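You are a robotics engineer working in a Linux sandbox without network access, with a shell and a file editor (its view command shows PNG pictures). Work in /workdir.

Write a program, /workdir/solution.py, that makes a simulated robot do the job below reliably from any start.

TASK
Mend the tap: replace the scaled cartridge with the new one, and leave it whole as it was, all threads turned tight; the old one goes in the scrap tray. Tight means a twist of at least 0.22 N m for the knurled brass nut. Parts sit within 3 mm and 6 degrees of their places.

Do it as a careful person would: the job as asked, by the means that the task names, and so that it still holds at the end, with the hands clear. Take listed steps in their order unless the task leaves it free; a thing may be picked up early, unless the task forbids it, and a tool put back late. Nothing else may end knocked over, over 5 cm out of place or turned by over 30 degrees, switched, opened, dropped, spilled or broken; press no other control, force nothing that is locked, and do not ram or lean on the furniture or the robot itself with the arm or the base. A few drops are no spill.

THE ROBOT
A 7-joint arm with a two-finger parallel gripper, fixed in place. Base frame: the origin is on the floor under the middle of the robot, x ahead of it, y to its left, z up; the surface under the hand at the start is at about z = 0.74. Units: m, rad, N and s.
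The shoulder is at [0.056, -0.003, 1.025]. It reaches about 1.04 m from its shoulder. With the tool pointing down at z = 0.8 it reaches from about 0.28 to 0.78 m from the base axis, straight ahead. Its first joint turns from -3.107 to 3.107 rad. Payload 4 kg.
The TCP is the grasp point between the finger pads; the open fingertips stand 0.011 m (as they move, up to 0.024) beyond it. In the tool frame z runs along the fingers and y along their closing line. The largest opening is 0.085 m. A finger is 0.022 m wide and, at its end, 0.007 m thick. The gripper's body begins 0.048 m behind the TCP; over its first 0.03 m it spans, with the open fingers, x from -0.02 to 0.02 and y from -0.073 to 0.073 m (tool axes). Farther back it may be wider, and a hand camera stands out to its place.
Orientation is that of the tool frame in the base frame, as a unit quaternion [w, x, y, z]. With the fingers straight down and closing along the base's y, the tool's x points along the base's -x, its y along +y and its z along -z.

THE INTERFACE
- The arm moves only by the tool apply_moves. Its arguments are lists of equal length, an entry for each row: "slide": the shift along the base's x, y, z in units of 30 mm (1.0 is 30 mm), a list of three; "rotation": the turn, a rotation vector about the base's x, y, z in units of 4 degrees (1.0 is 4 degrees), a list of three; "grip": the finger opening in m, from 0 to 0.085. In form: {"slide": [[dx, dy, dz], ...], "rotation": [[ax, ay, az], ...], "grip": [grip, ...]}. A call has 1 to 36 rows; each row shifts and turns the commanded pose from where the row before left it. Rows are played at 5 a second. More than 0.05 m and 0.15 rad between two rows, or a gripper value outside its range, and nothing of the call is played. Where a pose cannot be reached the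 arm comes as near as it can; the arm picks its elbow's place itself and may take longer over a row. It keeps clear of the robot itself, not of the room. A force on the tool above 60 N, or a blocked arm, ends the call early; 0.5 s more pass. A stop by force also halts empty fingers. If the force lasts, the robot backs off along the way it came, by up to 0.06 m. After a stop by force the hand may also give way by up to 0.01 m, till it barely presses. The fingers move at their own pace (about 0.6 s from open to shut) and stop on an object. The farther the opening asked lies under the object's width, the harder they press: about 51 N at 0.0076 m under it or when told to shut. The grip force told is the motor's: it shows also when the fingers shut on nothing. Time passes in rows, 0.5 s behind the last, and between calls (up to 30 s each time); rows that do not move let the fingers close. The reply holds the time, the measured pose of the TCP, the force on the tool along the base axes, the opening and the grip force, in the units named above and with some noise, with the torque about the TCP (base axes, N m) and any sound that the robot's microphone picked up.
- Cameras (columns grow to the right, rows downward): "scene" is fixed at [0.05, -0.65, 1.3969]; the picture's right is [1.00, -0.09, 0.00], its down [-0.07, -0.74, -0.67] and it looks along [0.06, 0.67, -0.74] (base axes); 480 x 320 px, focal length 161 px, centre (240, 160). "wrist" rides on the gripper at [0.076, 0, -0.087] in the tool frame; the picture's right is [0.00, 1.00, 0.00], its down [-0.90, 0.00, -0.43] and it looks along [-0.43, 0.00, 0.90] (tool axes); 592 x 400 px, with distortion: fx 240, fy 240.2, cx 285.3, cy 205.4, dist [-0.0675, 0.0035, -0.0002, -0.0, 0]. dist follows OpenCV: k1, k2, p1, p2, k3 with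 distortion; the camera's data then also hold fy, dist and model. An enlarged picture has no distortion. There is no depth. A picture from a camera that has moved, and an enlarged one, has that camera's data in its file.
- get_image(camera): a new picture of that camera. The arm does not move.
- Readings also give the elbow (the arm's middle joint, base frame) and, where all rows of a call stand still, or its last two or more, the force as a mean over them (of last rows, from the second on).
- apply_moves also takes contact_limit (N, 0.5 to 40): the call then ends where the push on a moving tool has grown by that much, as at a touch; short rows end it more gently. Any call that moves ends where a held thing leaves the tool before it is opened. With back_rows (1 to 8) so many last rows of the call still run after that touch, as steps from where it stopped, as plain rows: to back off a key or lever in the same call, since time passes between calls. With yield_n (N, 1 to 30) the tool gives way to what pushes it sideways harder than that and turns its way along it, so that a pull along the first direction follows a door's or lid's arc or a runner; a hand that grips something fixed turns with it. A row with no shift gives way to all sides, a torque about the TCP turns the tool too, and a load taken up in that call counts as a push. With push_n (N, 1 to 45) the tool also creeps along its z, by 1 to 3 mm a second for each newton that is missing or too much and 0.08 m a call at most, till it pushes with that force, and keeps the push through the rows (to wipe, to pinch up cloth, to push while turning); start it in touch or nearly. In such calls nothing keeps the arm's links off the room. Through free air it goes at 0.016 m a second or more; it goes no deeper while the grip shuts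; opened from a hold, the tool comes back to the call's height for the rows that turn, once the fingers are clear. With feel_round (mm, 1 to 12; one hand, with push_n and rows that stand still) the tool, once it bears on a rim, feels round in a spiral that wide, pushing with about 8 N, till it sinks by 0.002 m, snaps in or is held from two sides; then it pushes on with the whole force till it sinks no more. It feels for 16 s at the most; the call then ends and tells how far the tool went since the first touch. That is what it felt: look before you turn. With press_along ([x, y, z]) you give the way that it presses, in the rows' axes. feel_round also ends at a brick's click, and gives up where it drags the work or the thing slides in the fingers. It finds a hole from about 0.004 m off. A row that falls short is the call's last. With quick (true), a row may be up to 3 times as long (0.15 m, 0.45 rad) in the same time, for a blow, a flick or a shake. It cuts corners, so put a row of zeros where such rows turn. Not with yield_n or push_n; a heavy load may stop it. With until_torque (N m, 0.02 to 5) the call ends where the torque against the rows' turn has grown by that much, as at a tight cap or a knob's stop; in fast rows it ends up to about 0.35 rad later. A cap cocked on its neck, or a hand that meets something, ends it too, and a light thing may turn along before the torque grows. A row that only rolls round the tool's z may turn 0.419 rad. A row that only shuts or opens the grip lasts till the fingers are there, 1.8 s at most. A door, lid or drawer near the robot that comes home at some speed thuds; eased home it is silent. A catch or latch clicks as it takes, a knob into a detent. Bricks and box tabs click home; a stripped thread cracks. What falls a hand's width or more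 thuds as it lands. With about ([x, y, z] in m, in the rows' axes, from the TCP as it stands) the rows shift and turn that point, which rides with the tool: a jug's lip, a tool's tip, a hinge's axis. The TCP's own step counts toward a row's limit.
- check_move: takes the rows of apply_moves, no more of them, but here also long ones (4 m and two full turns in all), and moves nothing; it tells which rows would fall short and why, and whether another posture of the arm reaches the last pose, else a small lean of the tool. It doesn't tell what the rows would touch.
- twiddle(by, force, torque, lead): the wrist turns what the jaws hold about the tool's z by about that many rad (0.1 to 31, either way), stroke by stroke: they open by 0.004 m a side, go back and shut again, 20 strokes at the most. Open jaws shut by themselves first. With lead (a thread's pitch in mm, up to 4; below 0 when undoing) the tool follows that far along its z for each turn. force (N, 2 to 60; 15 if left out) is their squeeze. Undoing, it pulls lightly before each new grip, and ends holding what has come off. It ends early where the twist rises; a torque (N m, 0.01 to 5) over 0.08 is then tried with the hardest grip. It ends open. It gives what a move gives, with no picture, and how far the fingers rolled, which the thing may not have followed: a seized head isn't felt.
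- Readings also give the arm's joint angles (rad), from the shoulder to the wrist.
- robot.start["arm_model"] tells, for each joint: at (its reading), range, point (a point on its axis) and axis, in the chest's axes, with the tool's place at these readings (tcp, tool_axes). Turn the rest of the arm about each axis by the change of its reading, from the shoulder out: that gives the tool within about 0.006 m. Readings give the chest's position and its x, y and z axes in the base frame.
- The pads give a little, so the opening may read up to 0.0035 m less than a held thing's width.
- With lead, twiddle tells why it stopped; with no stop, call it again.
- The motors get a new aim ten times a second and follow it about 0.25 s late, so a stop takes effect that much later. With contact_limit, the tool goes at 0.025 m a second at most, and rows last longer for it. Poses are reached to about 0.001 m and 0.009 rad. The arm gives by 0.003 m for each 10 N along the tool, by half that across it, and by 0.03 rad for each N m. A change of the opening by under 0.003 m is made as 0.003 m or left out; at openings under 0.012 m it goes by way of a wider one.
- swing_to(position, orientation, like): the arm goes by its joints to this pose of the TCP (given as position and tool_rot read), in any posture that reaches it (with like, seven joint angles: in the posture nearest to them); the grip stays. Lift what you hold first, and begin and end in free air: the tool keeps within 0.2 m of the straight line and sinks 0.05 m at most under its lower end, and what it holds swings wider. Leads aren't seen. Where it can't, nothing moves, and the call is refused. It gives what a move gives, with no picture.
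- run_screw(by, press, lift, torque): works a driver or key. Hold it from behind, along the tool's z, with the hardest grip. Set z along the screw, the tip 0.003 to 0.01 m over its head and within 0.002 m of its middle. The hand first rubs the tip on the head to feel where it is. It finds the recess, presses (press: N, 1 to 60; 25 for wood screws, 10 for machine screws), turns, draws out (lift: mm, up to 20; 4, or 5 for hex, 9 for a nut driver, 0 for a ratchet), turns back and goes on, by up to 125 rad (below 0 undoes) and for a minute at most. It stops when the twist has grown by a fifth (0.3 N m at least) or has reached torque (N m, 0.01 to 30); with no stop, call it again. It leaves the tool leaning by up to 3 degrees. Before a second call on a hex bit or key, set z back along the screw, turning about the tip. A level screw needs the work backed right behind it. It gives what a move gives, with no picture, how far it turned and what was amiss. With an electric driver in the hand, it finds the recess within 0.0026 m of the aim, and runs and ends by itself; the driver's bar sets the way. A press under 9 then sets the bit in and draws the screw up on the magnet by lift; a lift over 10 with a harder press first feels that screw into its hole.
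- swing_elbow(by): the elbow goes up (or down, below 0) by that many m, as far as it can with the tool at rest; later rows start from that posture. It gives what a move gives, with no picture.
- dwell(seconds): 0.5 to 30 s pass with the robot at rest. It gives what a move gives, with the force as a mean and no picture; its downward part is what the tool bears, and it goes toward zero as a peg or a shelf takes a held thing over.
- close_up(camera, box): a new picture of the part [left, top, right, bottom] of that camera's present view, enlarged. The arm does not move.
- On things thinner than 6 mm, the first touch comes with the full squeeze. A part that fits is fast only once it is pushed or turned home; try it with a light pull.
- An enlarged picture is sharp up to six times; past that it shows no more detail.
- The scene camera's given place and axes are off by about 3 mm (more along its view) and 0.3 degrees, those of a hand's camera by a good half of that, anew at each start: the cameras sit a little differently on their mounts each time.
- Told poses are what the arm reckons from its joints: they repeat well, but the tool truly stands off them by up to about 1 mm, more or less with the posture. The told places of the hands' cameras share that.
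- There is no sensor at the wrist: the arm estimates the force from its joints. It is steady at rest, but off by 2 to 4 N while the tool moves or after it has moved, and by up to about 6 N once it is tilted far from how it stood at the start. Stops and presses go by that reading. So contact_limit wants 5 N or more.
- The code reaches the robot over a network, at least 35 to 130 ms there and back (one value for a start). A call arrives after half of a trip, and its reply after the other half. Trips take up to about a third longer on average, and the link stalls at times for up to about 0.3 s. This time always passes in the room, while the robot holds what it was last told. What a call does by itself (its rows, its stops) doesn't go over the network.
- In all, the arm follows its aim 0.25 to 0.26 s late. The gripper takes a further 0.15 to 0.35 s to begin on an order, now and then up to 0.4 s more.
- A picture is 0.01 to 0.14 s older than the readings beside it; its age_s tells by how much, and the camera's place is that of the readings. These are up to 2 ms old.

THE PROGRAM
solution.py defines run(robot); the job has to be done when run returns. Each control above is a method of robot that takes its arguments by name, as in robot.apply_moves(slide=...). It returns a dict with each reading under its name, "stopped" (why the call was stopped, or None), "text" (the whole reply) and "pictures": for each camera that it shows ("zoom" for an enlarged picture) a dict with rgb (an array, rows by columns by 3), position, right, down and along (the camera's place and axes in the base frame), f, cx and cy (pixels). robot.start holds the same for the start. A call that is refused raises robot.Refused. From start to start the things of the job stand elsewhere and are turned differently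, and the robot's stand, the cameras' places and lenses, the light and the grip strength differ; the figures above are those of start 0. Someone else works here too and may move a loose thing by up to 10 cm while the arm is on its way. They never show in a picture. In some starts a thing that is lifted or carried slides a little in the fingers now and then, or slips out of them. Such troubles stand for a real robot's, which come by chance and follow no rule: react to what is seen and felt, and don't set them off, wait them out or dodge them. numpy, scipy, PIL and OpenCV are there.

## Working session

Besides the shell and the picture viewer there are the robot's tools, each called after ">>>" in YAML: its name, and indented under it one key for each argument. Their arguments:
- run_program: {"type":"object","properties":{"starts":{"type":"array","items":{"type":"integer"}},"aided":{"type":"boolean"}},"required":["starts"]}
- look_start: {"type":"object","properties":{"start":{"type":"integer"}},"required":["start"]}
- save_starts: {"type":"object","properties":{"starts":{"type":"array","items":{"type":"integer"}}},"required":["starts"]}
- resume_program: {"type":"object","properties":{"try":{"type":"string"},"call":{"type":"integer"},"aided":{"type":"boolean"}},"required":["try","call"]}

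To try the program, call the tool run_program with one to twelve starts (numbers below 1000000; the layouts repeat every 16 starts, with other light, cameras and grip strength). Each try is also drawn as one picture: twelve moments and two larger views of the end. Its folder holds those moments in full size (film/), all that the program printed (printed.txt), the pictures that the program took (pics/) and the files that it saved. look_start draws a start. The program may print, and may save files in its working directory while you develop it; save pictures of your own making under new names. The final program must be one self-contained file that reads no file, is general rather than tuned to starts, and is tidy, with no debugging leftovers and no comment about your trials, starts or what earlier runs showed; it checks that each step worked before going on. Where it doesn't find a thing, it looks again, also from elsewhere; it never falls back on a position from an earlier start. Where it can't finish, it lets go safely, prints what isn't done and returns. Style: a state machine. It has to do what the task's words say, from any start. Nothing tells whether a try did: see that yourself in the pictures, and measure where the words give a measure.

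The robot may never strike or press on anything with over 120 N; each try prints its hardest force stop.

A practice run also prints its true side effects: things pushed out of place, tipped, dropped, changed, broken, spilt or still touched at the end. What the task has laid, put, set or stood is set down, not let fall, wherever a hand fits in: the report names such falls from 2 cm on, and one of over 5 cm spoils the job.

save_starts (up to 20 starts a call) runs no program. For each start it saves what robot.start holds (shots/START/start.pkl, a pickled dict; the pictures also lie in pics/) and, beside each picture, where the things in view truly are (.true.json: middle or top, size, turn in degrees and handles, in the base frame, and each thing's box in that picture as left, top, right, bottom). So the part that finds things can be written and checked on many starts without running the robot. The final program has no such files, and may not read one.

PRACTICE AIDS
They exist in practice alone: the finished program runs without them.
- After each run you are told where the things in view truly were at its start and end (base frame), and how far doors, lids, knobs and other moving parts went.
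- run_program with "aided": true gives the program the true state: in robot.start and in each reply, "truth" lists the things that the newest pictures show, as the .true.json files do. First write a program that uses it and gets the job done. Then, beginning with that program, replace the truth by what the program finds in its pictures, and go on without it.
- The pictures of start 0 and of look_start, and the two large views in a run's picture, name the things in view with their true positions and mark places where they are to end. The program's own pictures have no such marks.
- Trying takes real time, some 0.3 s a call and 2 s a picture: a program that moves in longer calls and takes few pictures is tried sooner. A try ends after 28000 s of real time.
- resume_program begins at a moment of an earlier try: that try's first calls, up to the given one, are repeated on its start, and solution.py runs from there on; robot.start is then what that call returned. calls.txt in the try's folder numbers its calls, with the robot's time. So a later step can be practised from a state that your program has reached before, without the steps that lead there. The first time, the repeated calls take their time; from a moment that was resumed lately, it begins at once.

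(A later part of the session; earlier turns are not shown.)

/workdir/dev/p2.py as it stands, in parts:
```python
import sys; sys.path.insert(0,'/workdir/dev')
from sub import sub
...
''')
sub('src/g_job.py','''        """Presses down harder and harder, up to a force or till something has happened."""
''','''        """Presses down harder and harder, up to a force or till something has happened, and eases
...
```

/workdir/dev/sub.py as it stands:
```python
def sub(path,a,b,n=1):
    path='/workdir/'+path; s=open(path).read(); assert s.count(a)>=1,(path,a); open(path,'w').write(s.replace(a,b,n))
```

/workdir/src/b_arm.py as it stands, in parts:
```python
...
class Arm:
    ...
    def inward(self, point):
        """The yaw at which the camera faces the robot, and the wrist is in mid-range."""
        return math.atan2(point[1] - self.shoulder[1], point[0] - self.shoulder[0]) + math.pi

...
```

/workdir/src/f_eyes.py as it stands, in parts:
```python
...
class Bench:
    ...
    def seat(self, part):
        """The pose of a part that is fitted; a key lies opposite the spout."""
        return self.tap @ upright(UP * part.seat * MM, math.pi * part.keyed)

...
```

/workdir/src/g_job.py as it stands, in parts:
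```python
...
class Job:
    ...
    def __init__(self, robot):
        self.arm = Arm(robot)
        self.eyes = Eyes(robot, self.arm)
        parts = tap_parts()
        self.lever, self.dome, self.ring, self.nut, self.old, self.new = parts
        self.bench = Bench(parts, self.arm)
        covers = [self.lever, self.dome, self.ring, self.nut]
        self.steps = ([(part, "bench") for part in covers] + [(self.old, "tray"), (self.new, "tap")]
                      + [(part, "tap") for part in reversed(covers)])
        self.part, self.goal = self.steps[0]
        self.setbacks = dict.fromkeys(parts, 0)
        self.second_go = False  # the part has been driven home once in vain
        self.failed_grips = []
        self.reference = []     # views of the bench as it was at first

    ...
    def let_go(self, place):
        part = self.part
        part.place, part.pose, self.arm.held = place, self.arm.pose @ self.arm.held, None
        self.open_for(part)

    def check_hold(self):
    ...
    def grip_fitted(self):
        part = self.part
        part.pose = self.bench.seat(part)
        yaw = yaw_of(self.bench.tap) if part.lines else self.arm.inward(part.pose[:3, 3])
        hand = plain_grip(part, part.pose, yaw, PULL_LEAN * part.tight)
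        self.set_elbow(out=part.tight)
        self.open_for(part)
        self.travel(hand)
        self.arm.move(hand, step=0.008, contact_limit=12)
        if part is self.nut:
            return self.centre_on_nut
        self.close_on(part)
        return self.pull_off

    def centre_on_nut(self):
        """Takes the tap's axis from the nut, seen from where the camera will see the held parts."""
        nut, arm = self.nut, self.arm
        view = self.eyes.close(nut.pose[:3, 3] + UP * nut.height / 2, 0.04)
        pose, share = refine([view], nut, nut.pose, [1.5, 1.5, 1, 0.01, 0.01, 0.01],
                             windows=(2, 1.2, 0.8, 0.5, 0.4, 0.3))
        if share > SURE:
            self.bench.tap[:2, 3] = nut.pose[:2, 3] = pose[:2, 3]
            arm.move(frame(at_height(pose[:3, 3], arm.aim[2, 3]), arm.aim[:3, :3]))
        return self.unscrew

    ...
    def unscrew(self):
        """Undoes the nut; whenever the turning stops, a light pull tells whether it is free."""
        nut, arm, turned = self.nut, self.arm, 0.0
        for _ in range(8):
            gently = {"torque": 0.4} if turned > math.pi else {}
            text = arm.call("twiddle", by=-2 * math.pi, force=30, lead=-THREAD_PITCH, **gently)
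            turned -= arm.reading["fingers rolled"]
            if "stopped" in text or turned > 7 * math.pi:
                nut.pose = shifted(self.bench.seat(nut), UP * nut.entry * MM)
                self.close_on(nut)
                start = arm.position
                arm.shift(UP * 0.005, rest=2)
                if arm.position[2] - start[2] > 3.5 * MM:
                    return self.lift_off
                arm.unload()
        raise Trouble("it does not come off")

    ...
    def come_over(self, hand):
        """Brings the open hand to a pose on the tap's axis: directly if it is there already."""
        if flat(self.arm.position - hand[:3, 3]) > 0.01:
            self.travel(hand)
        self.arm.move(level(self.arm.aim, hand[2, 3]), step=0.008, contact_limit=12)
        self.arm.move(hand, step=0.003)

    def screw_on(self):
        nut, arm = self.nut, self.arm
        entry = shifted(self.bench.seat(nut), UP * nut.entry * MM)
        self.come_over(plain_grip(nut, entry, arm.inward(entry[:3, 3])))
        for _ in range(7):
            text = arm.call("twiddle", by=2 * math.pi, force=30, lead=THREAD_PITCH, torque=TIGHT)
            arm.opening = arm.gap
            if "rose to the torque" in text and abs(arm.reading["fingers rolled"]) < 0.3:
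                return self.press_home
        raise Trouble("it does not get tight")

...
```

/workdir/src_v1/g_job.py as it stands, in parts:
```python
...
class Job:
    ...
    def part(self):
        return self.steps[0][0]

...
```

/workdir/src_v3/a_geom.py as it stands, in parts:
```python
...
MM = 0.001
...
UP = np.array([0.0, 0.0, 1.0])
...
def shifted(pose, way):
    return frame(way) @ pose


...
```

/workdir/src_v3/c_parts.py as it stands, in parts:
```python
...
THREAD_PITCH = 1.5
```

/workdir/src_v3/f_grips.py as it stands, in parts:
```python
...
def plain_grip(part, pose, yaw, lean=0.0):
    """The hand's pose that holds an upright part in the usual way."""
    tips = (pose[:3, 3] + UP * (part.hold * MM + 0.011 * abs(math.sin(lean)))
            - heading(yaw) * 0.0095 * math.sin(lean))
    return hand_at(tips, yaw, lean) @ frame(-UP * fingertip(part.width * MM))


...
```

View /workdir/pics/m.png

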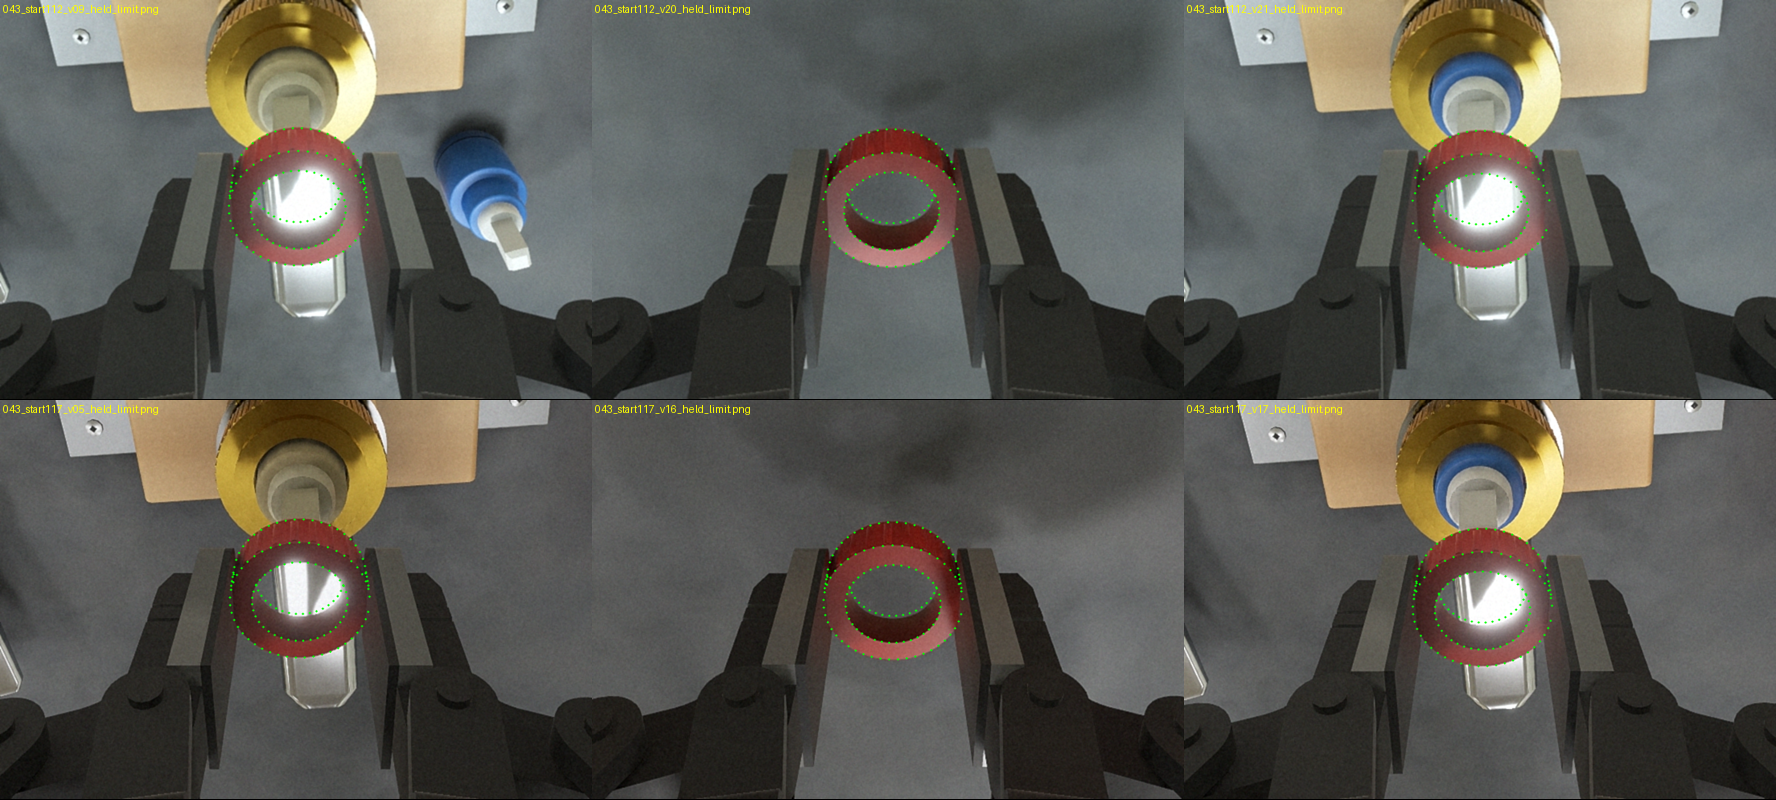

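```bash
cd /workdir && cat > dev/p3.py <<'EOF'
import sys; sys.path.insert(0,'/workdir/dev')
from sub import sub
sub('src/g_job.py','''        self.failed_grips = []
''','''        self.undone = 0.0       # how far the nut has been turned back
        self.failed_grips = []
''')
sub('src/g_job.py','''        nut, arm, turned = self.nut, self.arm, 0.0
''','''        nut, arm = self.nut, self.arm
''')
sub('src/g_job.py','if turned > math.pi else','if self.undone > math.pi else')
sub('src/g_job.py','            turned -= arm','            self.undone -= arm')
sub('src/g_job.py','or turned > 7','or self.undone > 7')
sub('src/g_job.py','''        self.come_over(plain_grip(nut, entry, arm.inward(entry[:3, 3])))
''','''        self.come_over(plain_grip(nut, entry, arm.inward(entry[:3, 3])))
        self.undone = 0.0
''')
EOF
python3 dev/p3.py && dev/build.sh dev/tail.py && awk 'length>100{print FILENAME": "FNR}' src/*.py; grep -h "twiddle" runs/043_start115/log.txt runs/042_start104/log.txt runs/041_start98/log.txt | cut -c1-330 | grep "'by': -"
```

```text
1976 solution.py
102 twiddle {'by': -6.283185307179586, 'force': 30, 'lead': -1.5} d 0.0 0.0 0.0 p 381.1 -452.5 856.4 F -0.1 0.6 0.4 M -0.27 -0.01 0.09 g 71.6 0N j3 -0.82 fingers rolled: -6.283 strokes: 3
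103 twiddle {'by': -6.283185307179586, 'force': 30, 'lead': -1.5, 'torque': 0.4} d 0.0 0.0 0.0 p 381.1 -452.5 858.0 F -0.5 -1.4 -1.1 M 0.3 -0.03 -0.02 g 71.6 0N j3 -0.71 fingers rolled: -6.283 strokes: 3
104 twiddle {'by': -6.283185307179586, 'force': 30, 'lead': -1.5, 'torque': 0.4} d 0.0 0.0 0.0 p 381.7 -452.6 859.1 F 0.4 -0.4 -1.0 M 0.01 0.05 0.12 g 71.6 0N j3 -0.64 fingers rolled: -6.283 strokes: 3
105 twiddle {'by': -6.283185307179586, 'force': 30, 'lead': -1.5, 'torque': 0.4} d 0.0 0.0 0.0 p 382.3 -453.2 859.6 F -0.2 1.1 -0.2 M -0.31 0.0 0.06 g 72.0 0N j3 0.09 fingers rolled: -3.438 strokes: 4 stopped: the twist at the wrist rose to the torque asked for
137 twiddle {'by': -6.283185307179586, 'force': 30, 'lead': -1.5} d 0.0 0.0 0.0 p 382.2 -453.6 856.2 F -1.0 1.9 -1.9 M -0.25 -0.2 0.08 g 72.8 0N j3 0.04 fingers rolled: -0.279 strokes: 2 stopped: it turns too hard, or the strokes slip, at about 1.22 N m
104 twiddle {'by': -6.283185307179586, 'force': 30, 'lead': -1.5} d 0.0 0.0 0.0 p 452.6 -523.9 856.5 F 1.3 0.5 -1.4 M 0.1 0.16 0.09 g 72.5 0N j3 -0.73 fingers rolled: -6.283 strokes: 3
105 twiddle {'by': -6.283185307179586, 'force': 30, 'lead': -1.5, 'torque': 0.4} d 0.0 0.0 0.0 p 452.3 -523.2 858.1 F -0.8 1.3 -1.2 M 0.07 -0.21 0.16 g 71.0 0N j3 0.05 fingers rolled: -6.283 strokes: 4
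106 twiddle {'by': -6.283185307179586, 'force': 30, 'lead': -1.5, 'torque': 0.4} d 0.0 0.0 0.0 p 452.5 -523.0 859.4 F -1.9 0.5 -1.9 M 0.12 -0.31 0.04 g 71.0 0N j3 0.12 fingers rolled: -6.283 strokes: 4
107 twiddle {'by': -6.283185307179586, 'force': 30, 'lead': -1.5, 'torque': 0.4} d 0.0 0.0 0.0 p 452.9 -523.4 864.9 F -1.2 0.1 -1.1 M 0.14 -0.12 -0.2 g 48.1 57N j3 -0.45 fingers rolled: -2.967 strokes: 2 stopped: it has come off its thread and is still held
130 twiddle {'by': -6.283185307179586, 'force': 30, 'lead': -1.5} d 0.0 0.0 0.0 p 453.3 -524.0 856.2 F -0.9 1.8 -0.9 M -0.08 -0.19 0.07 g 72.9 0N j3 0.04 fingers rolled: -0.349 strokes: 2 stopped: it turns too hard, or the strokes slip, at about 1.18 N m
105 twiddle {'by': -6.283185307179586, 'force': 30, 'lead': -1.5} d 0.0 0.0 0.0 p 452.5 -523.0 857.7 F -1.5 -0.2 0.2 M -0.13 -0.38 0.0 g 72.4 0N j3 0.04 fingers rolled: -6.283 strokes: 4
106 twiddle {'by': -6.283185307179586, 'force': 30, 'lead': -1.5, 'torque': 0.4} d 0.0 0.0 0.0 p 452.6 -523.3 859.0 F -0.4 -0.1 -0.8 M -0.06 -0.12 -0.08 g 71.6 0N j3 0.11 fingers rolled: -6.283 strokes: 4
107 twiddle {'by': -6.283185307179586, 'force': 30, 'lead': -1.5, 'torque': 0.4} d 0.0 0.0 0.0 p 452.8 -523.3 860.4 F -0.8 -1.9 0.0 M 0.16 -0.03 -0.06 g 71.6 0N j3 0.14 fingers rolled: -6.283 strokes: 4
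108 twiddle {'by': -6.283185307179586, 'force': 30, 'lead': -1.5, 'torque': 0.4} d 0.0 0.0 0.0 p 452.8 -523.1 862.0 F 0.2 -0.2 0.0 M -0.01 -0.02 0.02 g 72.0 0N j3 0.17 fingers rolled: -2.985 strokes: 4 stopped: the twist at the wrist rose to the torque asked for
131 twiddle {'by': -6.283185307179586, 'force': 30, 'lead': -1.5} d 0.0 0.0 0.0 p 453.2 -523.3 854.5 F -0.8 -2.1 -0.4 M 0.26 -0.09 -0.1 g 72.8 0N j3 0.01 fingers rolled: -0.401 strokes: 2 stopped: it turns too hard, or the strokes slip, at about 1.23 N m
135 twiddle {'by': -6.283185307179586, 'force': 30, 'lead': -1.5} d 0.0 0.0 0.0 p 453.5 -523.2 857.5 F -0.9 0.0 -1.8 M -0.08 -0.08 -0.16 g 72.4 0N j3 0.46 fingers rolled: -6.283 strokes: 7
136 twiddle {'by': -6.283185307179586, 'force': 30, 'lead': -1.5, 'torque': 0.4} d 0.0 0.0 0.0 p 453.2 -522.7 857.9 F -1.2 -0.8 0.2 M -0.07 -0.21 0.0 g 72.0 0N j3 0.45 fingers rolled: -0.017 strokes: 2 stopped: the twist at the wrist rose to the torque asked for
```

```bash
cd /workdir && cat > dev/p4.py <<'EOF'
import sys; sys.path.insert(0,'/workdir/dev')
from sub import sub
sub('src/g_job.py','''        part = self.part
        part.pose = self.bench.seat(part)
''','''        part = self.part
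        risen = min(self.undone / (2 * math.pi) * THREAD_PITCH, part.entry) * (part is self.nut)
        part.pose = shifted(self.bench.seat(part), UP * risen * MM)
''')
sub('src/g_job.py','''            return self.centre_on_nut
''','''            return self.unscrew if self.undone else self.centre_on_nut
''')
EOF
python3 dev/p4.py && dev/build.sh dev/tail.py && awk 'length>100{print FILENAME": "FNR}' src/*.py; awk '$1>=128 && $1<=142' runs/041_start98/log.txt | cut -c1-220
```

```text
1977 solution.py
128 apply_moves {'contact_limit': 12} d 0.0 0.0 -68.0 p 454.0 -522.9 855.1 F 0.1 -0.8 1.6 M -0.05 -0.07 0.02 g 75.2 0N j3 0.08
129 dwell {'seconds': 0.6} d 0.0 0.0 0.0 p 454.1 -523.0 855.5 F 0.2 -0.8 1.6 M -0.05 -0.07 0.02 g 75.2 0N j3 0.08
131 twiddle {'by': -6.283185307179586, 'force': 30, 'lead': -1.5} d 0.0 0.0 0.0 p 453.2 -523.3 854.5 F -0.8 -2.1 -0.4 M 0.26 -0.09 -0.1 g 72.8 0N j3 0.01 fingers rolled: -0.401 strokes: 2 stopped: it turns too hard, or t
132 apply_moves  d 0.0 0.0 0.0 p 453.2 -523.4 854.5 F -0.9 -2.1 -0.2 M 0.26 -0.09 -0.08 g 48.8 38N j3 0.01
133 apply_moves  d 0.0 0.0 5.0 p 453.2 -523.4 854.5 F 0.7 -4.2 -8.8 M 0.18 -0.17 -0.09 g 48.8 38N j3 0.01
134 apply_moves  d 0.0 -0.1 -5.0 p 453.2 -523.4 854.5 F -1.3 -1.5 -0.4 M 0.27 -0.08 -0.09 g 48.8 38N j3 0.01
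135 twiddle {'by': -6.283185307179586, 'force': 30, 'lead': -1.5} d 0.0 0.0 0.0 p 453.5 -523.2 857.5 F -0.9 0.0 -1.8 M -0.08 -0.08 -0.16 g 72.4 0N j3 0.46 fingers rolled: -6.283 strokes: 7
136 twiddle {'by': -6.283185307179586, 'force': 30, 'lead': -1.5, 'torque': 0.4} d 0.0 0.0 0.0 p 453.2 -522.7 857.9 F -1.2 -0.8 0.2 M -0.07 -0.21 0.0 g 72.0 0N j3 0.45 fingers rolled: -0.017 strokes: 2 stopped: the twist
137 apply_moves  d 0.0 0.0 0.0 p 453.2 -522.8 857.9 F -1.3 -0.9 0.0 M -0.09 -0.21 0.02 g 48.8 38N j3 0.45
138 apply_moves  d 0.0 0.0 5.0 p 453.2 -523.0 862.9 F -1.3 -1.0 -2.1 M 0.07 -0.27 -0.06 g 48.8 38N j3 0.45
139 apply_moves  d 0.0 0.0 61.1 p 453.2 -522.9 924.4 F -0.9 -1.1 -3.3 M 0.03 -0.24 -0.05 g 48.8 38N j3 0.46
140 dwell {'seconds': 0.6} d 0.0 0.0 0.0 p 453.5 -522.6 923.8 F -0.9 -1.0 -3.3 M 0.02 -0.24 -0.06 g 48.8 38N j3 0.46
```

>>> run_program:
  starts: [124,125,126,127,128,129,130,131,132,133,134,135]

```text
start 124: the program ran to its end; ended at 873 s after 383 calls; force stops 0; side effects: none; picture: runs/044_start124/film.png
truly, at the start (base frame, m): new cartridge middle [0.605, -0.29, 0.779], turned 87.0 degrees; chrome dome middle [0.453, -0.382, 0.848], turned -135.0 degrees; tap lever middle [0.429, -0.358, 0.886], turned -135.0 degrees; scrap tray top [0.264, -0.511, 0.744], turned -135.0 degrees; scrap tray middle [0.264, -0.511, 0.755], turned -135.0 degrees
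truly, at the end (base frame, m): new cartridge middle [0.453, -0.383, 0.847], turned -135.0 degrees; red limit ring middle [0.452, -0.382, 0.863], turned -135.0 degrees; knurled brass nut middle [0.453, -0.382, 0.841], turned 22.0 degrees; chrome dome middle [0.453, -0.382, 0.848], turned -140.0 degrees; tap lever middle [0.429, -0.358, 0.886], turned -135.0 degrees; scaled cartridge middle [0.264, -0.512, 0.783], turned -158.0 degrees; scrap tray top [0.264, -0.511, 0.744], turned -135.0 degrees; scrap tray middle [0.264, -0.511, 0.755], turned -135.0 degrees
truly, parts that move: plumbing tool box lid turns from 0 (shut) to 105 (open) degrees: -0 at the start, -0 to -0 on the way, -0 at the end
    v03_fallen_new near [ 603. -292.  765.] (605.0 -290.1 740.4) y-102.9 t0.3 0.61 
feel nut [0.0005, 0.0, -0.0022]
feel nut [0.0004, -0.0001, -0.0001]
nut, fit: it does not go on
feel lever [-0.0002, 0.0002, 0.0003]
END 873s 383 calls; steps left 0

start 125: the program ran to its end; ended at 999 s after 479 calls; force stops 0; side effects: none; picture: runs/044_start125/film.png
truly, at the start (base frame, m): new cartridge middle [0.362, -0.306, 0.779], turned 92.0 degrees; chrome dome middle [0.417, -0.488, 0.848], turned -135.0 degrees; tap lever middle [0.394, -0.464, 0.886], turned -135.0 degrees; scrap tray top [0.229, -0.617, 0.744], turned -135.0 degrees
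truly, at the end (base frame, m): new cartridge middle [0.418, -0.489, 0.847], turned -135.0 degrees; red limit ring middle [0.417, -0.487, 0.863], turned -134.0 degrees; knurled brass nut middle [0.417, -0.488, 0.842], turned -7.0 degrees; chrome dome middle [0.417, -0.488, 0.848], turned -133.0 degrees; tap lever middle [0.394, -0.464, 0.886], turned -135.0 degrees; scaled cartridge middle [0.23, -0.62, 0.783], turned -165.0 degrees; scrap tray top [0.229, -0.617, 0.744], turned -135.0 degrees; scrap tray middle [0.229, -0.617, 0.755], turned -135.0 degrees
truly, parts that move: plumbing tool box lid turns from 0 (shut) to 105 (open) degrees: -0 at the start, -0 to -0 on the way, -0 at the end
    v03_fallen_new near [ 366. -312.  765.] (363.6 -306.6 740.2) y0.0 t0.0 0.58 
new cartridge, fit: the part has slipped out of the fingers
    v13_fallen_new near [ 363. -306.  765.] (380.5 -298.7 740.7) y-0.0 t0.1 0.61 
feel nut [0.0003, -0.0006, -0.0052]
feel nut [-0.0002, 0.0006, -0.0004]
nut, fit: it does not go on
nut, park: the part has slipped out of the fingers
    v22_fallen_nut near [ 249. -480.  765.] (222.0 -465.4 757.4) y124.5 t179.1 0.80 
    grasp True w 49.0 gap 48.3 twist -103 lean -49 roll 0 pinch [-0. -1.  0.]
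    set down #287 (472.8 -175.9 761.1) y-174.1 t60.0 r 0.45 twist -45 lean 70 roll 0
    release 
    v27_fallen_nut near [ 473. -175.  765.] (471.9 -166.8 739.6) y166.3 t1.1 0.67 
dome, fit: the part has slipped out of the fingers
    v38_fallen_dome near [ 603. -244.  765.] (610.2 -230.3 738.8) y0.0 t0.2 0.56 
END 999s 479 calls; steps left 0

start 126: the program ran to its end; ended at 859 s after 385 calls; force stops 0; side effects: none; picture: runs/044_start126/film.png
truly, at the start (base frame, m): new cartridge middle [0.477, -0.339, 0.779], turned -118.0 degrees; chrome dome middle [0.417, -0.488, 0.848], turned -135.0 degrees; tap lever middle [0.394, -0.464, 0.886], turned -135.0 degrees; scrap tray top [0.229, -0.617, 0.744], turned -135.0 degrees
truly, at the end (base frame, m): new cartridge middle [0.419, -0.489, 0.847], turned -135.0 degrees; red limit ring middle [0.417, -0.488, 0.863], turned -134.0 degrees; knurled brass nut middle [0.417, -0.488, 0.841], turned 39.0 degrees; chrome dome middle [0.417, -0.488, 0.848], turned -137.0 degrees; tap lever middle [0.393, -0.465, 0.886], turned -134.0 degrees; scaled cartridge middle [0.23, -0.618, 0.783], turned -165.0 degrees; scrap tray top [0.229, -0.617, 0.744], turned -135.0 degrees; scrap tray middle [0.229, -0.617, 0.755], turned -135.0 degrees; leaflet middle [0.578, -0.636, 0.873], turned -130.0 degrees
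truly, parts that move: plumbing tool box lid turns from 0 (shut) to 105 (open) degrees: -0 at the start, -0 to -0 on the way, -0 at the end
    v03_fallen_new near [ 471. -342.  765.] (473.8 -337.2 740.8) y0.0 t0.1 0.55 
feel nut [0.0001, -0.0014, -0.0096]
dome, pick: it is no longer where it was
    v25_fallen_dome near [  40. -579.  770.] (7.4 -571.1 740.2) y137.9 t6.1 0.49 
feel lever [-0.0001, -0.0003, -0.0001]
END 858s 385 calls; steps left 0

start 127: the program ran to its end; ended at 817 s after 358 calls; force stops 0; side effects: none; picture: runs/044_start127/film.png
truly, at the start (base frame, m): new cartridge middle [0.512, -0.462, 0.779], turned -171.0 degrees; chrome dome middle [0.382, -0.523, 0.848], turned -135.0 degrees; tap lever middle [0.358, -0.5, 0.886], turned -135.0 degrees; scrap tray top [0.193, -0.653, 0.744], turned -135.0 degrees
truly, at the end (base frame, m): new cartridge middle [0.383, -0.524, 0.847], turned -135.0 degrees; red limit ring middle [0.382, -0.524, 0.863], turned -133.0 degrees; knurled brass nut middle [0.382, -0.523, 0.841], turned 33.0 degrees; chrome dome middle [0.382, -0.523, 0.848], turned -134.0 degrees; tap lever middle [0.358, -0.5, 0.886], turned -135.0 degrees; scaled cartridge middle [0.193, -0.652, 0.783], turned -168.0 degrees; scrap tray top [0.193, -0.653, 0.744], turned -135.0 degrees; scrap tray middle [0.193, -0.653, 0.755], turned -135.0 degrees
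    v03_fallen_new near [ 508. -463.  765.] (511.8 -460.1 740.3) y0.0 t0.4 0.51 
feel nut [0.0008, 0.0007, -0.0097]
feel lever [-0.0001, 0.0012, -0.0109]
END 817s 358 calls; steps left 0

start 128: the program ran to its end; ended at 1063 s after 507 calls; force stops 0; side effects: none; picture: runs/044_start128/film.png
truly, at the start (base frame, m): new cartridge middle [0.323, -0.442, 0.779], turned 59.0 degrees; chrome dome middle [0.453, -0.452, 0.848], turned -135.0 degrees; tap lever middle [0.429, -0.429, 0.886], turned -135.0 degrees; scrap tray top [0.264, -0.582, 0.744], turned -135.0 degrees; scrap tray middle [0.264, -0.582, 0.755], turned -135.0 degrees
truly, at the end (base frame, m): new cartridge middle [0.454, -0.454, 0.847], turned -135.0 degrees; red limit ring middle [0.452, -0.453, 0.863], turned -135.0 degrees; knurled brass nut middle [0.453, -0.452, 0.841], turned 29.0 degrees; chrome dome middle [0.453, -0.452, 0.848], turned -118.0 degrees; tap lever middle [0.429, -0.429, 0.886], turned -135.0 degrees; scaled cartridge middle [0.266, -0.582, 0.783], turned -161.0 degrees; scrap tray top [0.264, -0.582, 0.744], turned -135.0 degrees; scrap tray middle [0.264, -0.582, 0.755], turned -135.0 degrees
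    v03_fallen_new near [ 328. -441.  765.] (324.5 -441.9 740.9) y0.0 t0.1 0.67 
old cartridge, scrap: the part has slipped out of the fingers
old cartridge, recover: the part has slipped out of the fingers
    v14_fallen_old near [ 274. -540.  760.] (272.7 -529.2 760.9) y-71.2 t88.2 0.61 
    grasp True w 35.0 gap 33.8 twist -15 lean -8 roll -1 pinch [ 0. -1. 32.]
    set down #174 (460.4 -187.5 740.9) y-85.4 t3.0 r 0.44 twist -60 lean 77 roll 0
    release 
    v19_fallen_old near [ 458. -188.  765.] (457.7 -188.0 739.9) y-102.9 t0.4 0.73 
nut, pick: it is no longer where it was
    v33_fallen_nut near [ 269. -429.  787.] (291.3 -422.6 740.4) y0.0 t0.9 0.79 
dome, fit: the part has slipped out of the fingers
    v50_fallen_dome near [430. -20. 765.] (433.1 5.3 740.3) y0.0 t0.4 0.64 
END 1063s 507 calls; steps left 0

start 129: the program ran to its end; ended at 926 s after 410 calls; force stops 0; side effects: none; picture: runs/044_start129/film.png
truly, at the start (base frame, m): new cartridge middle [0.668, -0.373, 0.779], turned 155.0 degrees; chrome dome middle [0.559, -0.488, 0.848], turned -135.0 degrees; tap lever middle [0.535, -0.464, 0.886], turned -135.0 degrees; scrap tray top [0.37, -0.617, 0.744], turned -135.0 degrees
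truly, at the end (base frame, m): new cartridge middle [0.56, -0.489, 0.847], turned -136.0 degrees; red limit ring middle [0.56, -0.488, 0.863], turned -135.0 degrees; knurled brass nut middle [0.559, -0.488, 0.841], turned 26.0 degrees; chrome dome middle [0.559, -0.488, 0.848], turned -135.0 degrees; tap lever middle [0.535, -0.464, 0.886], turned -136.0 degrees; scaled cartridge middle [0.371, -0.616, 0.783], turned -153.0 degrees; scrap tray top [0.37, -0.617, 0.744], turned -135.0 degrees; scrap tray middle [0.37, -0.617, 0.755], turned -135.0 degrees
    v03_fallen_new near [ 667. -376.  765.] (668.7 -371.7 740.3) y0.0 t0.4 0.67 
    grasp True w 35.0 gap 35.9 twist 157 lean -10 roll 0 pinch [ 0.  0. 20.]
    set down #170 (470.9 -336.2 740.0) y170.5 t0.0 r 0.53 twist 90 lean -10 roll 0
    release 
    v14_fallen_new near [ 470. -338.  765.] (470.7 -338.6 740.8) y-0.0 t0.2 0.63 
feel nut [-0.0001, 0.0002, -0.0002]
feel dome [-0.0007, 0.001, -0.0119]
feel dome [-0.0005, 0.0005, -0.0052]
feel lever [-0.0005, 0.0004, 0.0008]
END 926s 410 calls; steps left 0

start 130: the program ran to its end; ended at 893 s after 390 calls; force stops 0; side effects: none; picture: runs/044_start130/film.png
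truly, at the start (base frame, m): new cartridge middle [0.564, -0.567, 0.779], turned 133.0 degrees; chrome dome middle [0.453, -0.523, 0.848], turned -135.0 degrees; tap lever middle [0.429, -0.5, 0.886], turned -135.0 degrees; scrap tray top [0.264, -0.653, 0.744], turned -135.0 degrees
truly, at the end (base frame, m): new cartridge middle [0.454, -0.525, 0.847], turned -136.0 degrees; red limit ring middle [0.453, -0.524, 0.863], turned -134.0 degrees; knurled brass nut middle [0.453, -0.523, 0.842], turned 35.0 degrees; chrome dome middle [0.453, -0.523, 0.848], turned -134.0 degrees; tap lever middle [0.429, -0.5, 0.886], turned -134.0 degrees; scaled cartridge middle [0.263, -0.652, 0.783], turned -163.0 degrees; scrap tray top [0.264, -0.653, 0.744], turned -135.0 degrees; scrap tray middle [0.264, -0.653, 0.755], turned -135.0 degrees
    v03_fallen_new near [ 560. -552.  765.] (564.4 -565.1 739.9) y-51.5 t0.5 0.70 
    grasp True w 35.0 gap 38.0 twist 2 lean 15 roll 0 pinch [ 1. -1. 20.]
    set down #167 (380.2 -370.3 740.0) y145.8 t0.0 r 0.49 twist -75 lean 15 roll 0
    release 
    v14_fallen_new near [ 376. -370.  765.] (376.4 -370.1 741.0) y-0.0 t0.3 0.62 
feel nut [0.0008, -0.0006, -0.0093]
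END 893s 390 calls; steps left 0

start 131: the program ran to its end; ended at 813 s after 365 calls; force stops 0; side effects: none; picture: runs/044_start131/film.png
truly, at the start (base frame, m): new cartridge middle [0.554, -0.393, 0.779], turned -83.0 degrees; chrome dome middle [0.382, -0.452, 0.848], turned -135.0 degrees; tap lever middle [0.358, -0.429, 0.886], turned -135.0 degrees; scrap tray top [0.193, -0.582, 0.744], turned -135.0 degrees
truly, at the end (base frame, m): new cartridge middle [0.383, -0.454, 0.847], turned -135.0 degrees; red limit ring middle [0.382, -0.454, 0.863], turned -134.0 degrees; knurled brass nut middle [0.382, -0.452, 0.842], turned 33.0 degrees; chrome dome middle [0.382, -0.452, 0.848], turned -138.0 degrees; tap lever middle [0.359, -0.43, 0.886], turned -135.0 degrees; scaled cartridge middle [0.192, -0.583, 0.783], turned -167.0 degrees; scrap tray top [0.193, -0.582, 0.744], turned -135.0 degrees; scrap tray middle [0.193, -0.582, 0.755], turned -135.0 degrees
truly, parts that move: plumbing tool box lid turns from 0 (shut) to 105 (open) degrees: -0 at the start, -0 to -0 on the way, -0 at the end
lever, measure_tap: the tap's block does not look as it should
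    v03_fallen_new near [ 547. -396.  765.] (551.7 -393.3 740.2) y-0.0 t0.1 0.64 
END 813s 365 calls; steps left 0

start 132: the program ran to its end; ended at 810 s after 357 calls; force stops 0; side effects: none; picture: runs/044_start132/film.png
truly, at the start (base frame, m): new cartridge middle [0.331, -0.215, 0.779], turned 34.0 degrees; chrome dome middle [0.382, -0.453, 0.848], turned -135.0 degrees; tap lever middle [0.358, -0.429, 0.886], turned -135.0 degrees; scrap tray top [0.193, -0.582, 0.744], turned -135.0 degrees
truly, at the end (base frame, m): new cartridge middle [0.383, -0.454, 0.847], turned -136.0 degrees; red limit ring middle [0.383, -0.453, 0.863], turned -133.0 degrees; knurled brass nut middle [0.382, -0.453, 0.841], turned 30.0 degrees; chrome dome middle [0.382, -0.453, 0.848], turned -132.0 degrees; tap lever middle [0.358, -0.429, 0.886], turned -135.0 degrees; scaled cartridge middle [0.193, -0.585, 0.783], turned -167.0 degrees; scrap tray top [0.193, -0.582, 0.744], turned -135.0 degrees; scrap tray middle [0.193, -0.582, 0.755], turned -135.0 degrees
truly, parts that move: plumbing tool box lid turns from 0 (shut) to 105 (open) degrees: -0 at the start, -0 to -0 on the way, -0 at the end
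    v03_fallen_new near [ 333. -219.  765.] (333.1 -215.5 740.8) y-0.0 t0.2 0.54 
feel nut [-0.0021, 0.0004, -0.0099]
feel lever [-0.0004, 0.0004, 0.0002]
END 810s 357 calls; steps left 0

start 133: the program ran to its end; ended at 802 s after 355 calls; force stops 0; side effects: none; picture: runs/044_start133/film.png
truly, at the start (base frame, m): new cartridge middle [0.646, -0.32, 0.779], turned -77.0 degrees; chrome dome middle [0.453, -0.453, 0.848], turned -135.0 degrees; tap lever middle [0.429, -0.429, 0.886], turned -135.0 degrees; scrap tray top [0.264, -0.582, 0.744], turned -135.0 degrees
truly, at the end (base frame, m): new cartridge middle [0.454, -0.454, 0.847], turned -135.0 degrees; red limit ring middle [0.453, -0.453, 0.863], turned -135.0 degrees; knurled brass nut middle [0.453, -0.453, 0.841], turned -145.0 degrees; chrome dome middle [0.453, -0.453, 0.848], turned -137.0 degrees; tap lever middle [0.429, -0.429, 0.886], turned -136.0 degrees; scaled cartridge middle [0.264, -0.582, 0.783], turned -161.0 degrees; scrap tray top [0.264, -0.582, 0.744], turned -135.0 degrees; scrap tray middle [0.264, -0.582, 0.755], turned -135.0 degrees
truly, parts that move: plumbing tool box lid turns from 0 (shut) to 105 (open) degrees: -0 at the start, -0 to -0 on the way, -0 at the end
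    v03_fallen_new near [ 641. -321.  765.] (642.9 -320.4 740.9) y-0.0 t0.3 0.54 
feel nut [0.0007, -0.0008, -0.0095]
END 802s 355 calls; steps left 0

start 134: the program ran to its end; ended at 803 s after 364 calls; force stops 0; side effects: none; picture: runs/044_start134/film.png
truly, at the start (base frame, m): new cartridge middle [0.532, -0.097, 0.779], turned -54.0 degrees; chrome dome middle [0.453, -0.382, 0.848], turned -135.0 degrees; tap lever middle [0.429, -0.358, 0.886], turned -135.0 degrees; scrap tray top [0.264, -0.511, 0.744], turned -135.0 degrees
truly, at the end (base frame, m): new cartridge middle [0.454, -0.383, 0.847], turned -135.0 degrees; red limit ring middle [0.453, -0.381, 0.863], turned -136.0 degrees; knurled brass nut middle [0.453, -0.382, 0.841], turned 24.0 degrees; chrome dome middle [0.453, -0.382, 0.848], turned -135.0 degrees; tap lever middle [0.429, -0.358, 0.886], turned -135.0 degrees; scaled cartridge middle [0.266, -0.513, 0.783], turned -158.0 degrees; scrap tray top [0.264, -0.511, 0.744], turned -135.0 degrees; scrap tray middle [0.264, -0.511, 0.755], turned -135.0 degrees
truly, parts that move: plumbing tool box lid turns from 0 (shut) to 105 (open) degrees: -0 at the start, -0 to -0 on the way, -0 at the end
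    v03_fallen_new near [ 530. -101.  765.] (531.6 -96.7 740.5) y0.0 t0.2 0.68 
feel nut [-0.0017, -0.0002, -0.0097]
END 803s 364 calls; steps left 0

start 135: the program ran to its end; ended at 845 s after 394 calls; force stops 0; side effects: none; picture: runs/044_start135/film.png
truly, at the start (base frame, m): new cartridge middle [0.298, -0.328, 0.779], turned -179.0 degrees; chrome dome middle [0.417, -0.417, 0.848], turned -135.0 degrees; tap lever middle [0.394, -0.394, 0.886], turned -135.0 degrees; scrap tray top [0.229, -0.547, 0.744], turned -135.0 degrees
truly, at the end (base frame, m): new cartridge middle [0.418, -0.418, 0.847], turned -135.0 degrees; red limit ring middle [0.417, -0.417, 0.863], turned -134.0 degrees; knurled brass nut middle [0.417, -0.417, 0.842], turned 30.0 degrees; chrome dome middle [0.417, -0.417, 0.848], turned -134.0 degrees; tap lever middle [0.394, -0.393, 0.886], turned -136.0 degrees; scaled cartridge middle [0.228, -0.547, 0.783], turned -163.0 degrees; scrap tray top [0.229, -0.547, 0.744], turned -135.0 degrees; scrap tray middle [0.229, -0.547, 0.755], turned -135.0 degrees
truly, parts that move: plumbing tool box lid turns from 0 (shut) to 105 (open) degrees: -0 at the start, -0 to -0 on the way, -0 at the end
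    v03_fallen_new near [ 300. -336.  765.] (296.9 -326.3 741.7) y-0.0 t0.0 0.63 
feel nut [0.0004, -0.0001, -0.0017]
feel nut [-0.0018, 0.0004, 0.0003]
nut, fit: it does not go on
END 845s 394 calls; steps left 0
```

```bash
cd /workdir && for s in 124 125 135; do echo "== $s"; sed -n '/^pick nut/,/^screw_on/p' runs/044_start$s/trace.txt | cut -c1-150; n=$(grep -m1 "^fit nut" runs/044_start$s/trace.txt | sed 's/.*#\([0-9]*\).*/\1/'); awk -v n=$n '$1>=n+8 && $1<=n+17' runs/044_start$s/log.txt | sed "s/{'push_n[^}]*}/FEEL/" | cut -c1-260; done; head -8 runs/044_start131/trace.txt
```

```text
== 124
pick nut #205 474s
    v13_held_nut (521.6 -453.7 759.9) y107.7 t0.1 d 1.1 -0.3 0.2 0.81 
fit nut #214 485s
    v14_held_nut (449.8 -379.5 900.0) y107.7 t0.1 d -0.1 -0.0 0.0 0.73 
     #224 the tool went since the first touch: [0.0005, 0.0, -0.0022] Fz 6.7
feel nut [0.0005, 0.0, -0.0022]
     #225 the tool went since the first touch: [0.0004, -0.0001, -0.0001] Fz -0.9
     #225 stopped in row 3: it sank and bears again, or is held from two sides; the commanded pose is now the measured one Fz -0.9
feel nut [0.0004, -0.0001, -0.0001]
nut, fit: it does not go on
recover nut #225 525s
park nut #227 528s
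    set down #228 (267.6 -341.8 740.0) y93.4 t0.0 r 0.40 twist 0 lean -0 roll -0
    v15_held_nut (266.7 -341.5 774.3) y92.8 t11.2 d -0.4 -0.1 1.2 0.53 
    v16_held_nut (267.4 -343.0 776.1) y92.7 t12.4 d 1.2 0.0 -0.6 0.80 
locate nut #236 543s
    v17_stand_nut (266.7 -341.9 740.3) y93.2 t0.0 0.72 
pick nut #241 550s
    v18_held_nut (266.7 -341.9 760.5) y93.2 t0.2 d 0.9 -0.4 0.2 0.73 
fit nut #250 561s
    v19_held_nut (450.5 -380.7 900.6) y107.9 t0.3 d 0.0 -0.0 0.0 0.77 
screw_on nut #259 580s
222 dwell {'seconds': 0.6} d 0.0 0.0 0.0 p 449.4 -379.6 914.4 F -0.6 0.4 -0.5 M -0.08 0.01 0.11 g 48.8 42N j3 0.28
223 apply_moves {'contact_limit': 6} d 0.0 0.0 -66.7 p 449.8 -379.7 869.8 F -1.0 0.2 0.1 M 0.1 -0.15 0.07 g 48.8 43N j3 0.27 stopped in row 25: the force on the tool changed by as much as was asked; the commanded pose now lies on the row's line, as far along a
224 apply_moves FEEL d 0.0 0.0 0.0 p 450.1 -379.9 867.3 F 0.3 1.1 6.7 M -0.14 -0.19 -0.01 g 48.8 43N j3 0.27 the tool went since the first touch: [0.0005, 0.0, -0.0022]
225 apply_moves FEEL d 0.0 0.0 0.0 p 450.6 -380.0 867.2 F -1.1 -0.1 -0.9 M 0.05 -0.01 0.09 g 48.8 42N j3 0.27 the tool went since the first touch: [0.0004, -0.0001, -0.0001] stopped in row 3: it sank and bears again, or is held from two sides; the commanded po
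226 apply_moves  d 0.0 0.0 0.0 p 450.6 -380.0 867.1 F -0.9 -0.2 -0.5 M 0.04 -0.02 0.08 g 48.8 43N j3 0.27
227 apply_moves  d 0.0 0.0 56.8 p 451.1 -380.2 924.3 F 0.1 -0.3 -2.2 M 0.06 0.05 -0.01 g 48.8 43N j3 0.28
229 apply_moves  d -184.6 40.2 0.0 p 266.2 -339.3 924.1 F -0.1 1.0 -1.5 M -0.02 0.08 0.01 g 48.8 43N j3 0.37
230 apply_moves  d 0.0 0.0 -125.2 p 266.2 -340.3 798.7 F 0.0 0.4 -0.6 M 0.05 0.06 0.13 g 48.8 43N j3 0.28
231 dwell {'seconds': 0.6} d 0.0 0.0 0.0 p 266.3 -340.2 799.1 F 0.1 0.5 -0.6 M 0.05 0.07 0.11 g 48.8 43N j3 0.28
== 125
pick nut #238 497s
    v18_held_nut (155.7 -480.0 760.0) y-69.8 t0.2 d 0.5 0.3 -0.4 0.76 
fit nut #247 508s
    v19_held_nut (418.4 -487.9 900.0) y-44.9 t0.4 d 0.1 0.0 -0.2 0.68 
     #257 the tool went since the first touch: [0.0003, -0.0006, -0.0052] Fz 0.9
     #257 stopped in row 3: it sank and bears again, or is held from two sides; the commanded pose is now the measured one Fz 0.9
feel nut [0.0003, -0.0006, -0.0052]
     #258 the tool went since the first touch: [-0.0002, 0.0006, -0.0004] Fz 0.9
     #258 stopped in row 3: it sank and bears again, or is held from two sides; the commanded pose is now the measured one Fz 0.9
feel nut [-0.0002, 0.0006, -0.0004]
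nut, fit: it does not go on
recover nut #258 541s
park nut #260 543s
    set down #261 (248.8 -479.9 740.0) y-59.5 t0.0 r 0.52 twist 0 lean 0 roll -0
     #263 stopped in row 9: the held thing left the tool; the commanded pose is now the measured one Fz 1.5
nut, park: the part has slipped out of the fingers
recover nut #263 548s
locate nut #267 555s
    v22_fallen_nut near [ 249. -480.  765.] (222.0 -465.4 757.4) y124.5 t179.1 0.80 
take_fallen nut #277 563s
    grasp True w 49.0 gap 48.3 twist -103 lean -49 roll 0 pinch [-0. -1.  0.]
stand_up nut #286 592s
    set down #287 (472.8 -175.9 761.1) y-174.1 t60.0 r 0.45 twist -45 lean 70 roll 0
    release 
locate nut #298 630s
    v27_fallen_nut near [ 473. -175.  765.] (471.9 -166.8 739.6) y166.3 t1.1 0.67 
    v28_stand_nut (471.9 -167.1 740.3) y-174.3 t0.0 0.83 
pick nut #311 648s
    v29_held_nut (471.5 -167.7 760.1) y-174.3 t0.3 d 1.0 0.4 -0.3 0.74 
fit nut #320 660s
    v30_held_nut (414.8 -488.0 900.5) y154.0 t0.4 d 0.0 -0.0 -0.1 0.73 
screw_on nut #331 680s
255 dwell {'seconds': 0.6} d 0.0 0.0 0.0 p 417.2 -488.1 913.0 F 1.0 -0.7 -1.5 M 0.44 0.19 0.01 g 48.0 43N j3 0.12
256 apply_moves {'contact_limit': 6} d 0.0 0.0 -66.7 p 417.3 -488.1 869.8 F 0.4 0.0 1.9 M 0.23 0.18 0.11 g 48.0 43N j3 0.12 stopped in row 24: the force on the tool changed by as much as was asked; the commanded pose now lies on the row's line, as far along as
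257 apply_moves FEEL d 0.0 0.0 0.0 p 417.4 -488.9 864.7 F -0.1 -1.2 0.9 M 0.5 0.06 0.09 g 48.0 43N j3 0.12 the tool went since the first touch: [0.0003, -0.0006, -0.0052] stopped in row 3: it sank and bears again, or is held from two sides; the commanded pose 
258 apply_moves FEEL d 0.0 0.0 0.0 p 417.2 -488.4 864.2 F 1.4 -1.8 0.9 M 0.43 0.39 0.14 g 48.0 43N j3 0.12 the tool went since the first touch: [-0.0002, 0.0006, -0.0004] stopped in row 3: it sank and bears again, or is held from two sides; the commanded pose 
259 apply_moves  d 0.0 0.0 0.0 p 417.2 -488.4 864.2 F 1.3 -1.6 0.8 M 0.45 0.4 0.15 g 48.0 44N j3 0.12
260 apply_moves  d 0.0 0.0 59.8 p 417.3 -487.9 924.7 F -0.1 -1.1 -2.5 M 0.2 -0.03 0.21 g 48.0 43N j3 0.13
262 apply_moves  d -168.1 8.5 0.0 p 248.8 -480.2 924.1 F 2.2 -0.4 -0.5 M 0.3 0.21 -0.02 g 48.0 43N j3 0.20
263 apply_moves  d 0.0 0.0 -126.0 p 249.6 -479.9 797.8 F 1.6 0.0 1.5 M -0.02 0.25 0.12 g 39.7 0N j3 0.18 stopped in row 9: the held thing left the tool; the commanded pose is now the measured one
264 apply_moves  d 0.0 0.0 0.0 p 249.5 -479.9 797.8 F 1.5 -0.1 1.6 M 0.0 0.23 0.11 g 39.7 0N j3 0.18
== 135
pick nut #210 466s
    v13_held_nut (245.5 -408.5 759.6) y98.7 t0.1 d 0.9 0.0 -0.2 0.71 
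fit nut #219 478s
    v14_held_nut (414.5 -417.1 900.3) y114.4 t0.3 d 0.2 0.0 -0.1 0.76 
     #232 the tool went since the first touch: [0.0004, -0.0001, -0.0017] Fz 1.9
     #232 stopped in row 3: it sank and bears again, or is held from two sides; the commanded pose is now the measured one Fz 1.9
feel nut [0.0004, -0.0001, -0.0017]
     #233 the tool went since the first touch: [-0.0018, 0.0004, 0.0003] Fz 0.9
     #233 stopped in row 3: it sank and bears again, or is held from two sides; the commanded pose is now the measured one Fz 0.9
feel nut [-0.0018, 0.0004, 0.0003]
nut, fit: it does not go on
recover nut #233 513s
park nut #235 516s
    set down #236 (440.6 -536.7 740.0) y109.6 t0.0 r 0.66 twist 0 lean -0 roll -0
    v15_held_nut (440.1 -536.8 774.8) y109.3 t8.5 d 0.9 0.1 -0.2 0.76 
locate nut #244 528s
    v16_stand_nut (439.2 -535.9 740.3) y109.6 t0.0 0.85 
pick nut #249 535s
    v17_held_nut (438.8 -536.0 760.3) y109.5 t0.1 d 1.1 0.0 -0.2 0.77 
fit nut #258 546s
    v18_held_nut (416.8 -416.8 900.6) y114.7 t0.3 d 0.0 -0.0 -0.1 0.77 
screw_on nut #272 568s
227 dwell {'seconds': 0.6} d 0.0 0.0 0.0 p 416.5 -415.7 913.6 F -1.6 -0.2 -0.8 M -0.27 -0.1 0.13 g 49.0 40N j3 0.28
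228 apply_moves  d -0.3 -0.5 0.0 p 415.6 -417.0 913.2 F -1.7 0.4 -0.6 M -0.3 -0.07 0.2 g 49.0 40N j3 0.28
229 dwell {'seconds': 0.6} d 0.0 0.0 0.0 p 415.6 -416.9 913.1 F -1.7 0.5 -0.5 M -0.31 -0.07 0.2 g 49.0 40N j3 0.28
230 apply_moves  d 0.6 0.7 0.0 p 416.4 -415.7 913.8 F -2.1 -0.2 -0.2 M -0.21 -0.16 0.15 g 49.0 40N j3 0.28
231 apply_moves {'contact_limit': 6} d 0.0 0.0 -66.7 p 416.5 -415.7 870.3 F -0.8 -0.2 1.7 M 0.04 -0.13 0.15 g 49.0 40N j3 0.27 stopped in row 25: the force on the tool changed by as much as was asked; the commanded pose now lies on the row's line, as far along
232 apply_moves FEEL d 0.0 0.0 0.0 p 417.0 -415.9 868.2 F 0.0 -0.5 1.9 M 0.11 -0.03 0.21 g 49.0 40N j3 0.27 the tool went since the first touch: [0.0004, -0.0001, -0.0017] stopped in row 3: it sank and bears again, or is held from two sides; the commanded pose
233 apply_moves FEEL d 0.0 0.0 0.0 p 415.2 -415.4 868.6 F 0.3 -1.4 0.9 M 0.06 0.22 0.16 g 49.0 40N j3 0.26 the tool went since the first touch: [-0.0018, 0.0004, 0.0003] stopped in row 3: it sank and bears again, or is held from two sides; the commanded pose i
234 apply_moves  d 0.0 0.0 0.0 p 415.2 -415.4 868.6 F 0.4 -1.3 1.0 M 0.06 0.23 0.16 g 49.0 40N j3 0.26
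235 apply_moves  d 0.0 0.0 55.4 p 414.4 -415.6 924.1 F -1.1 -0.9 -1.2 M 0.1 -0.08 0.07 g 49.0 39N j3 0.28
survey lever #0 0s
measure_tap lever #6 14s
lever, measure_tap: the tap's block does not look as it should
recover lever #18 34s
survey lever #20 36s
measure_tap lever #26 43s
    tap (381.5 -452.2 740.0) y135.0 t0.0 mount [-2.6 -0.5  4. ] [-0.05  0.06 -0.26]
map_bench lever #38 63s
```

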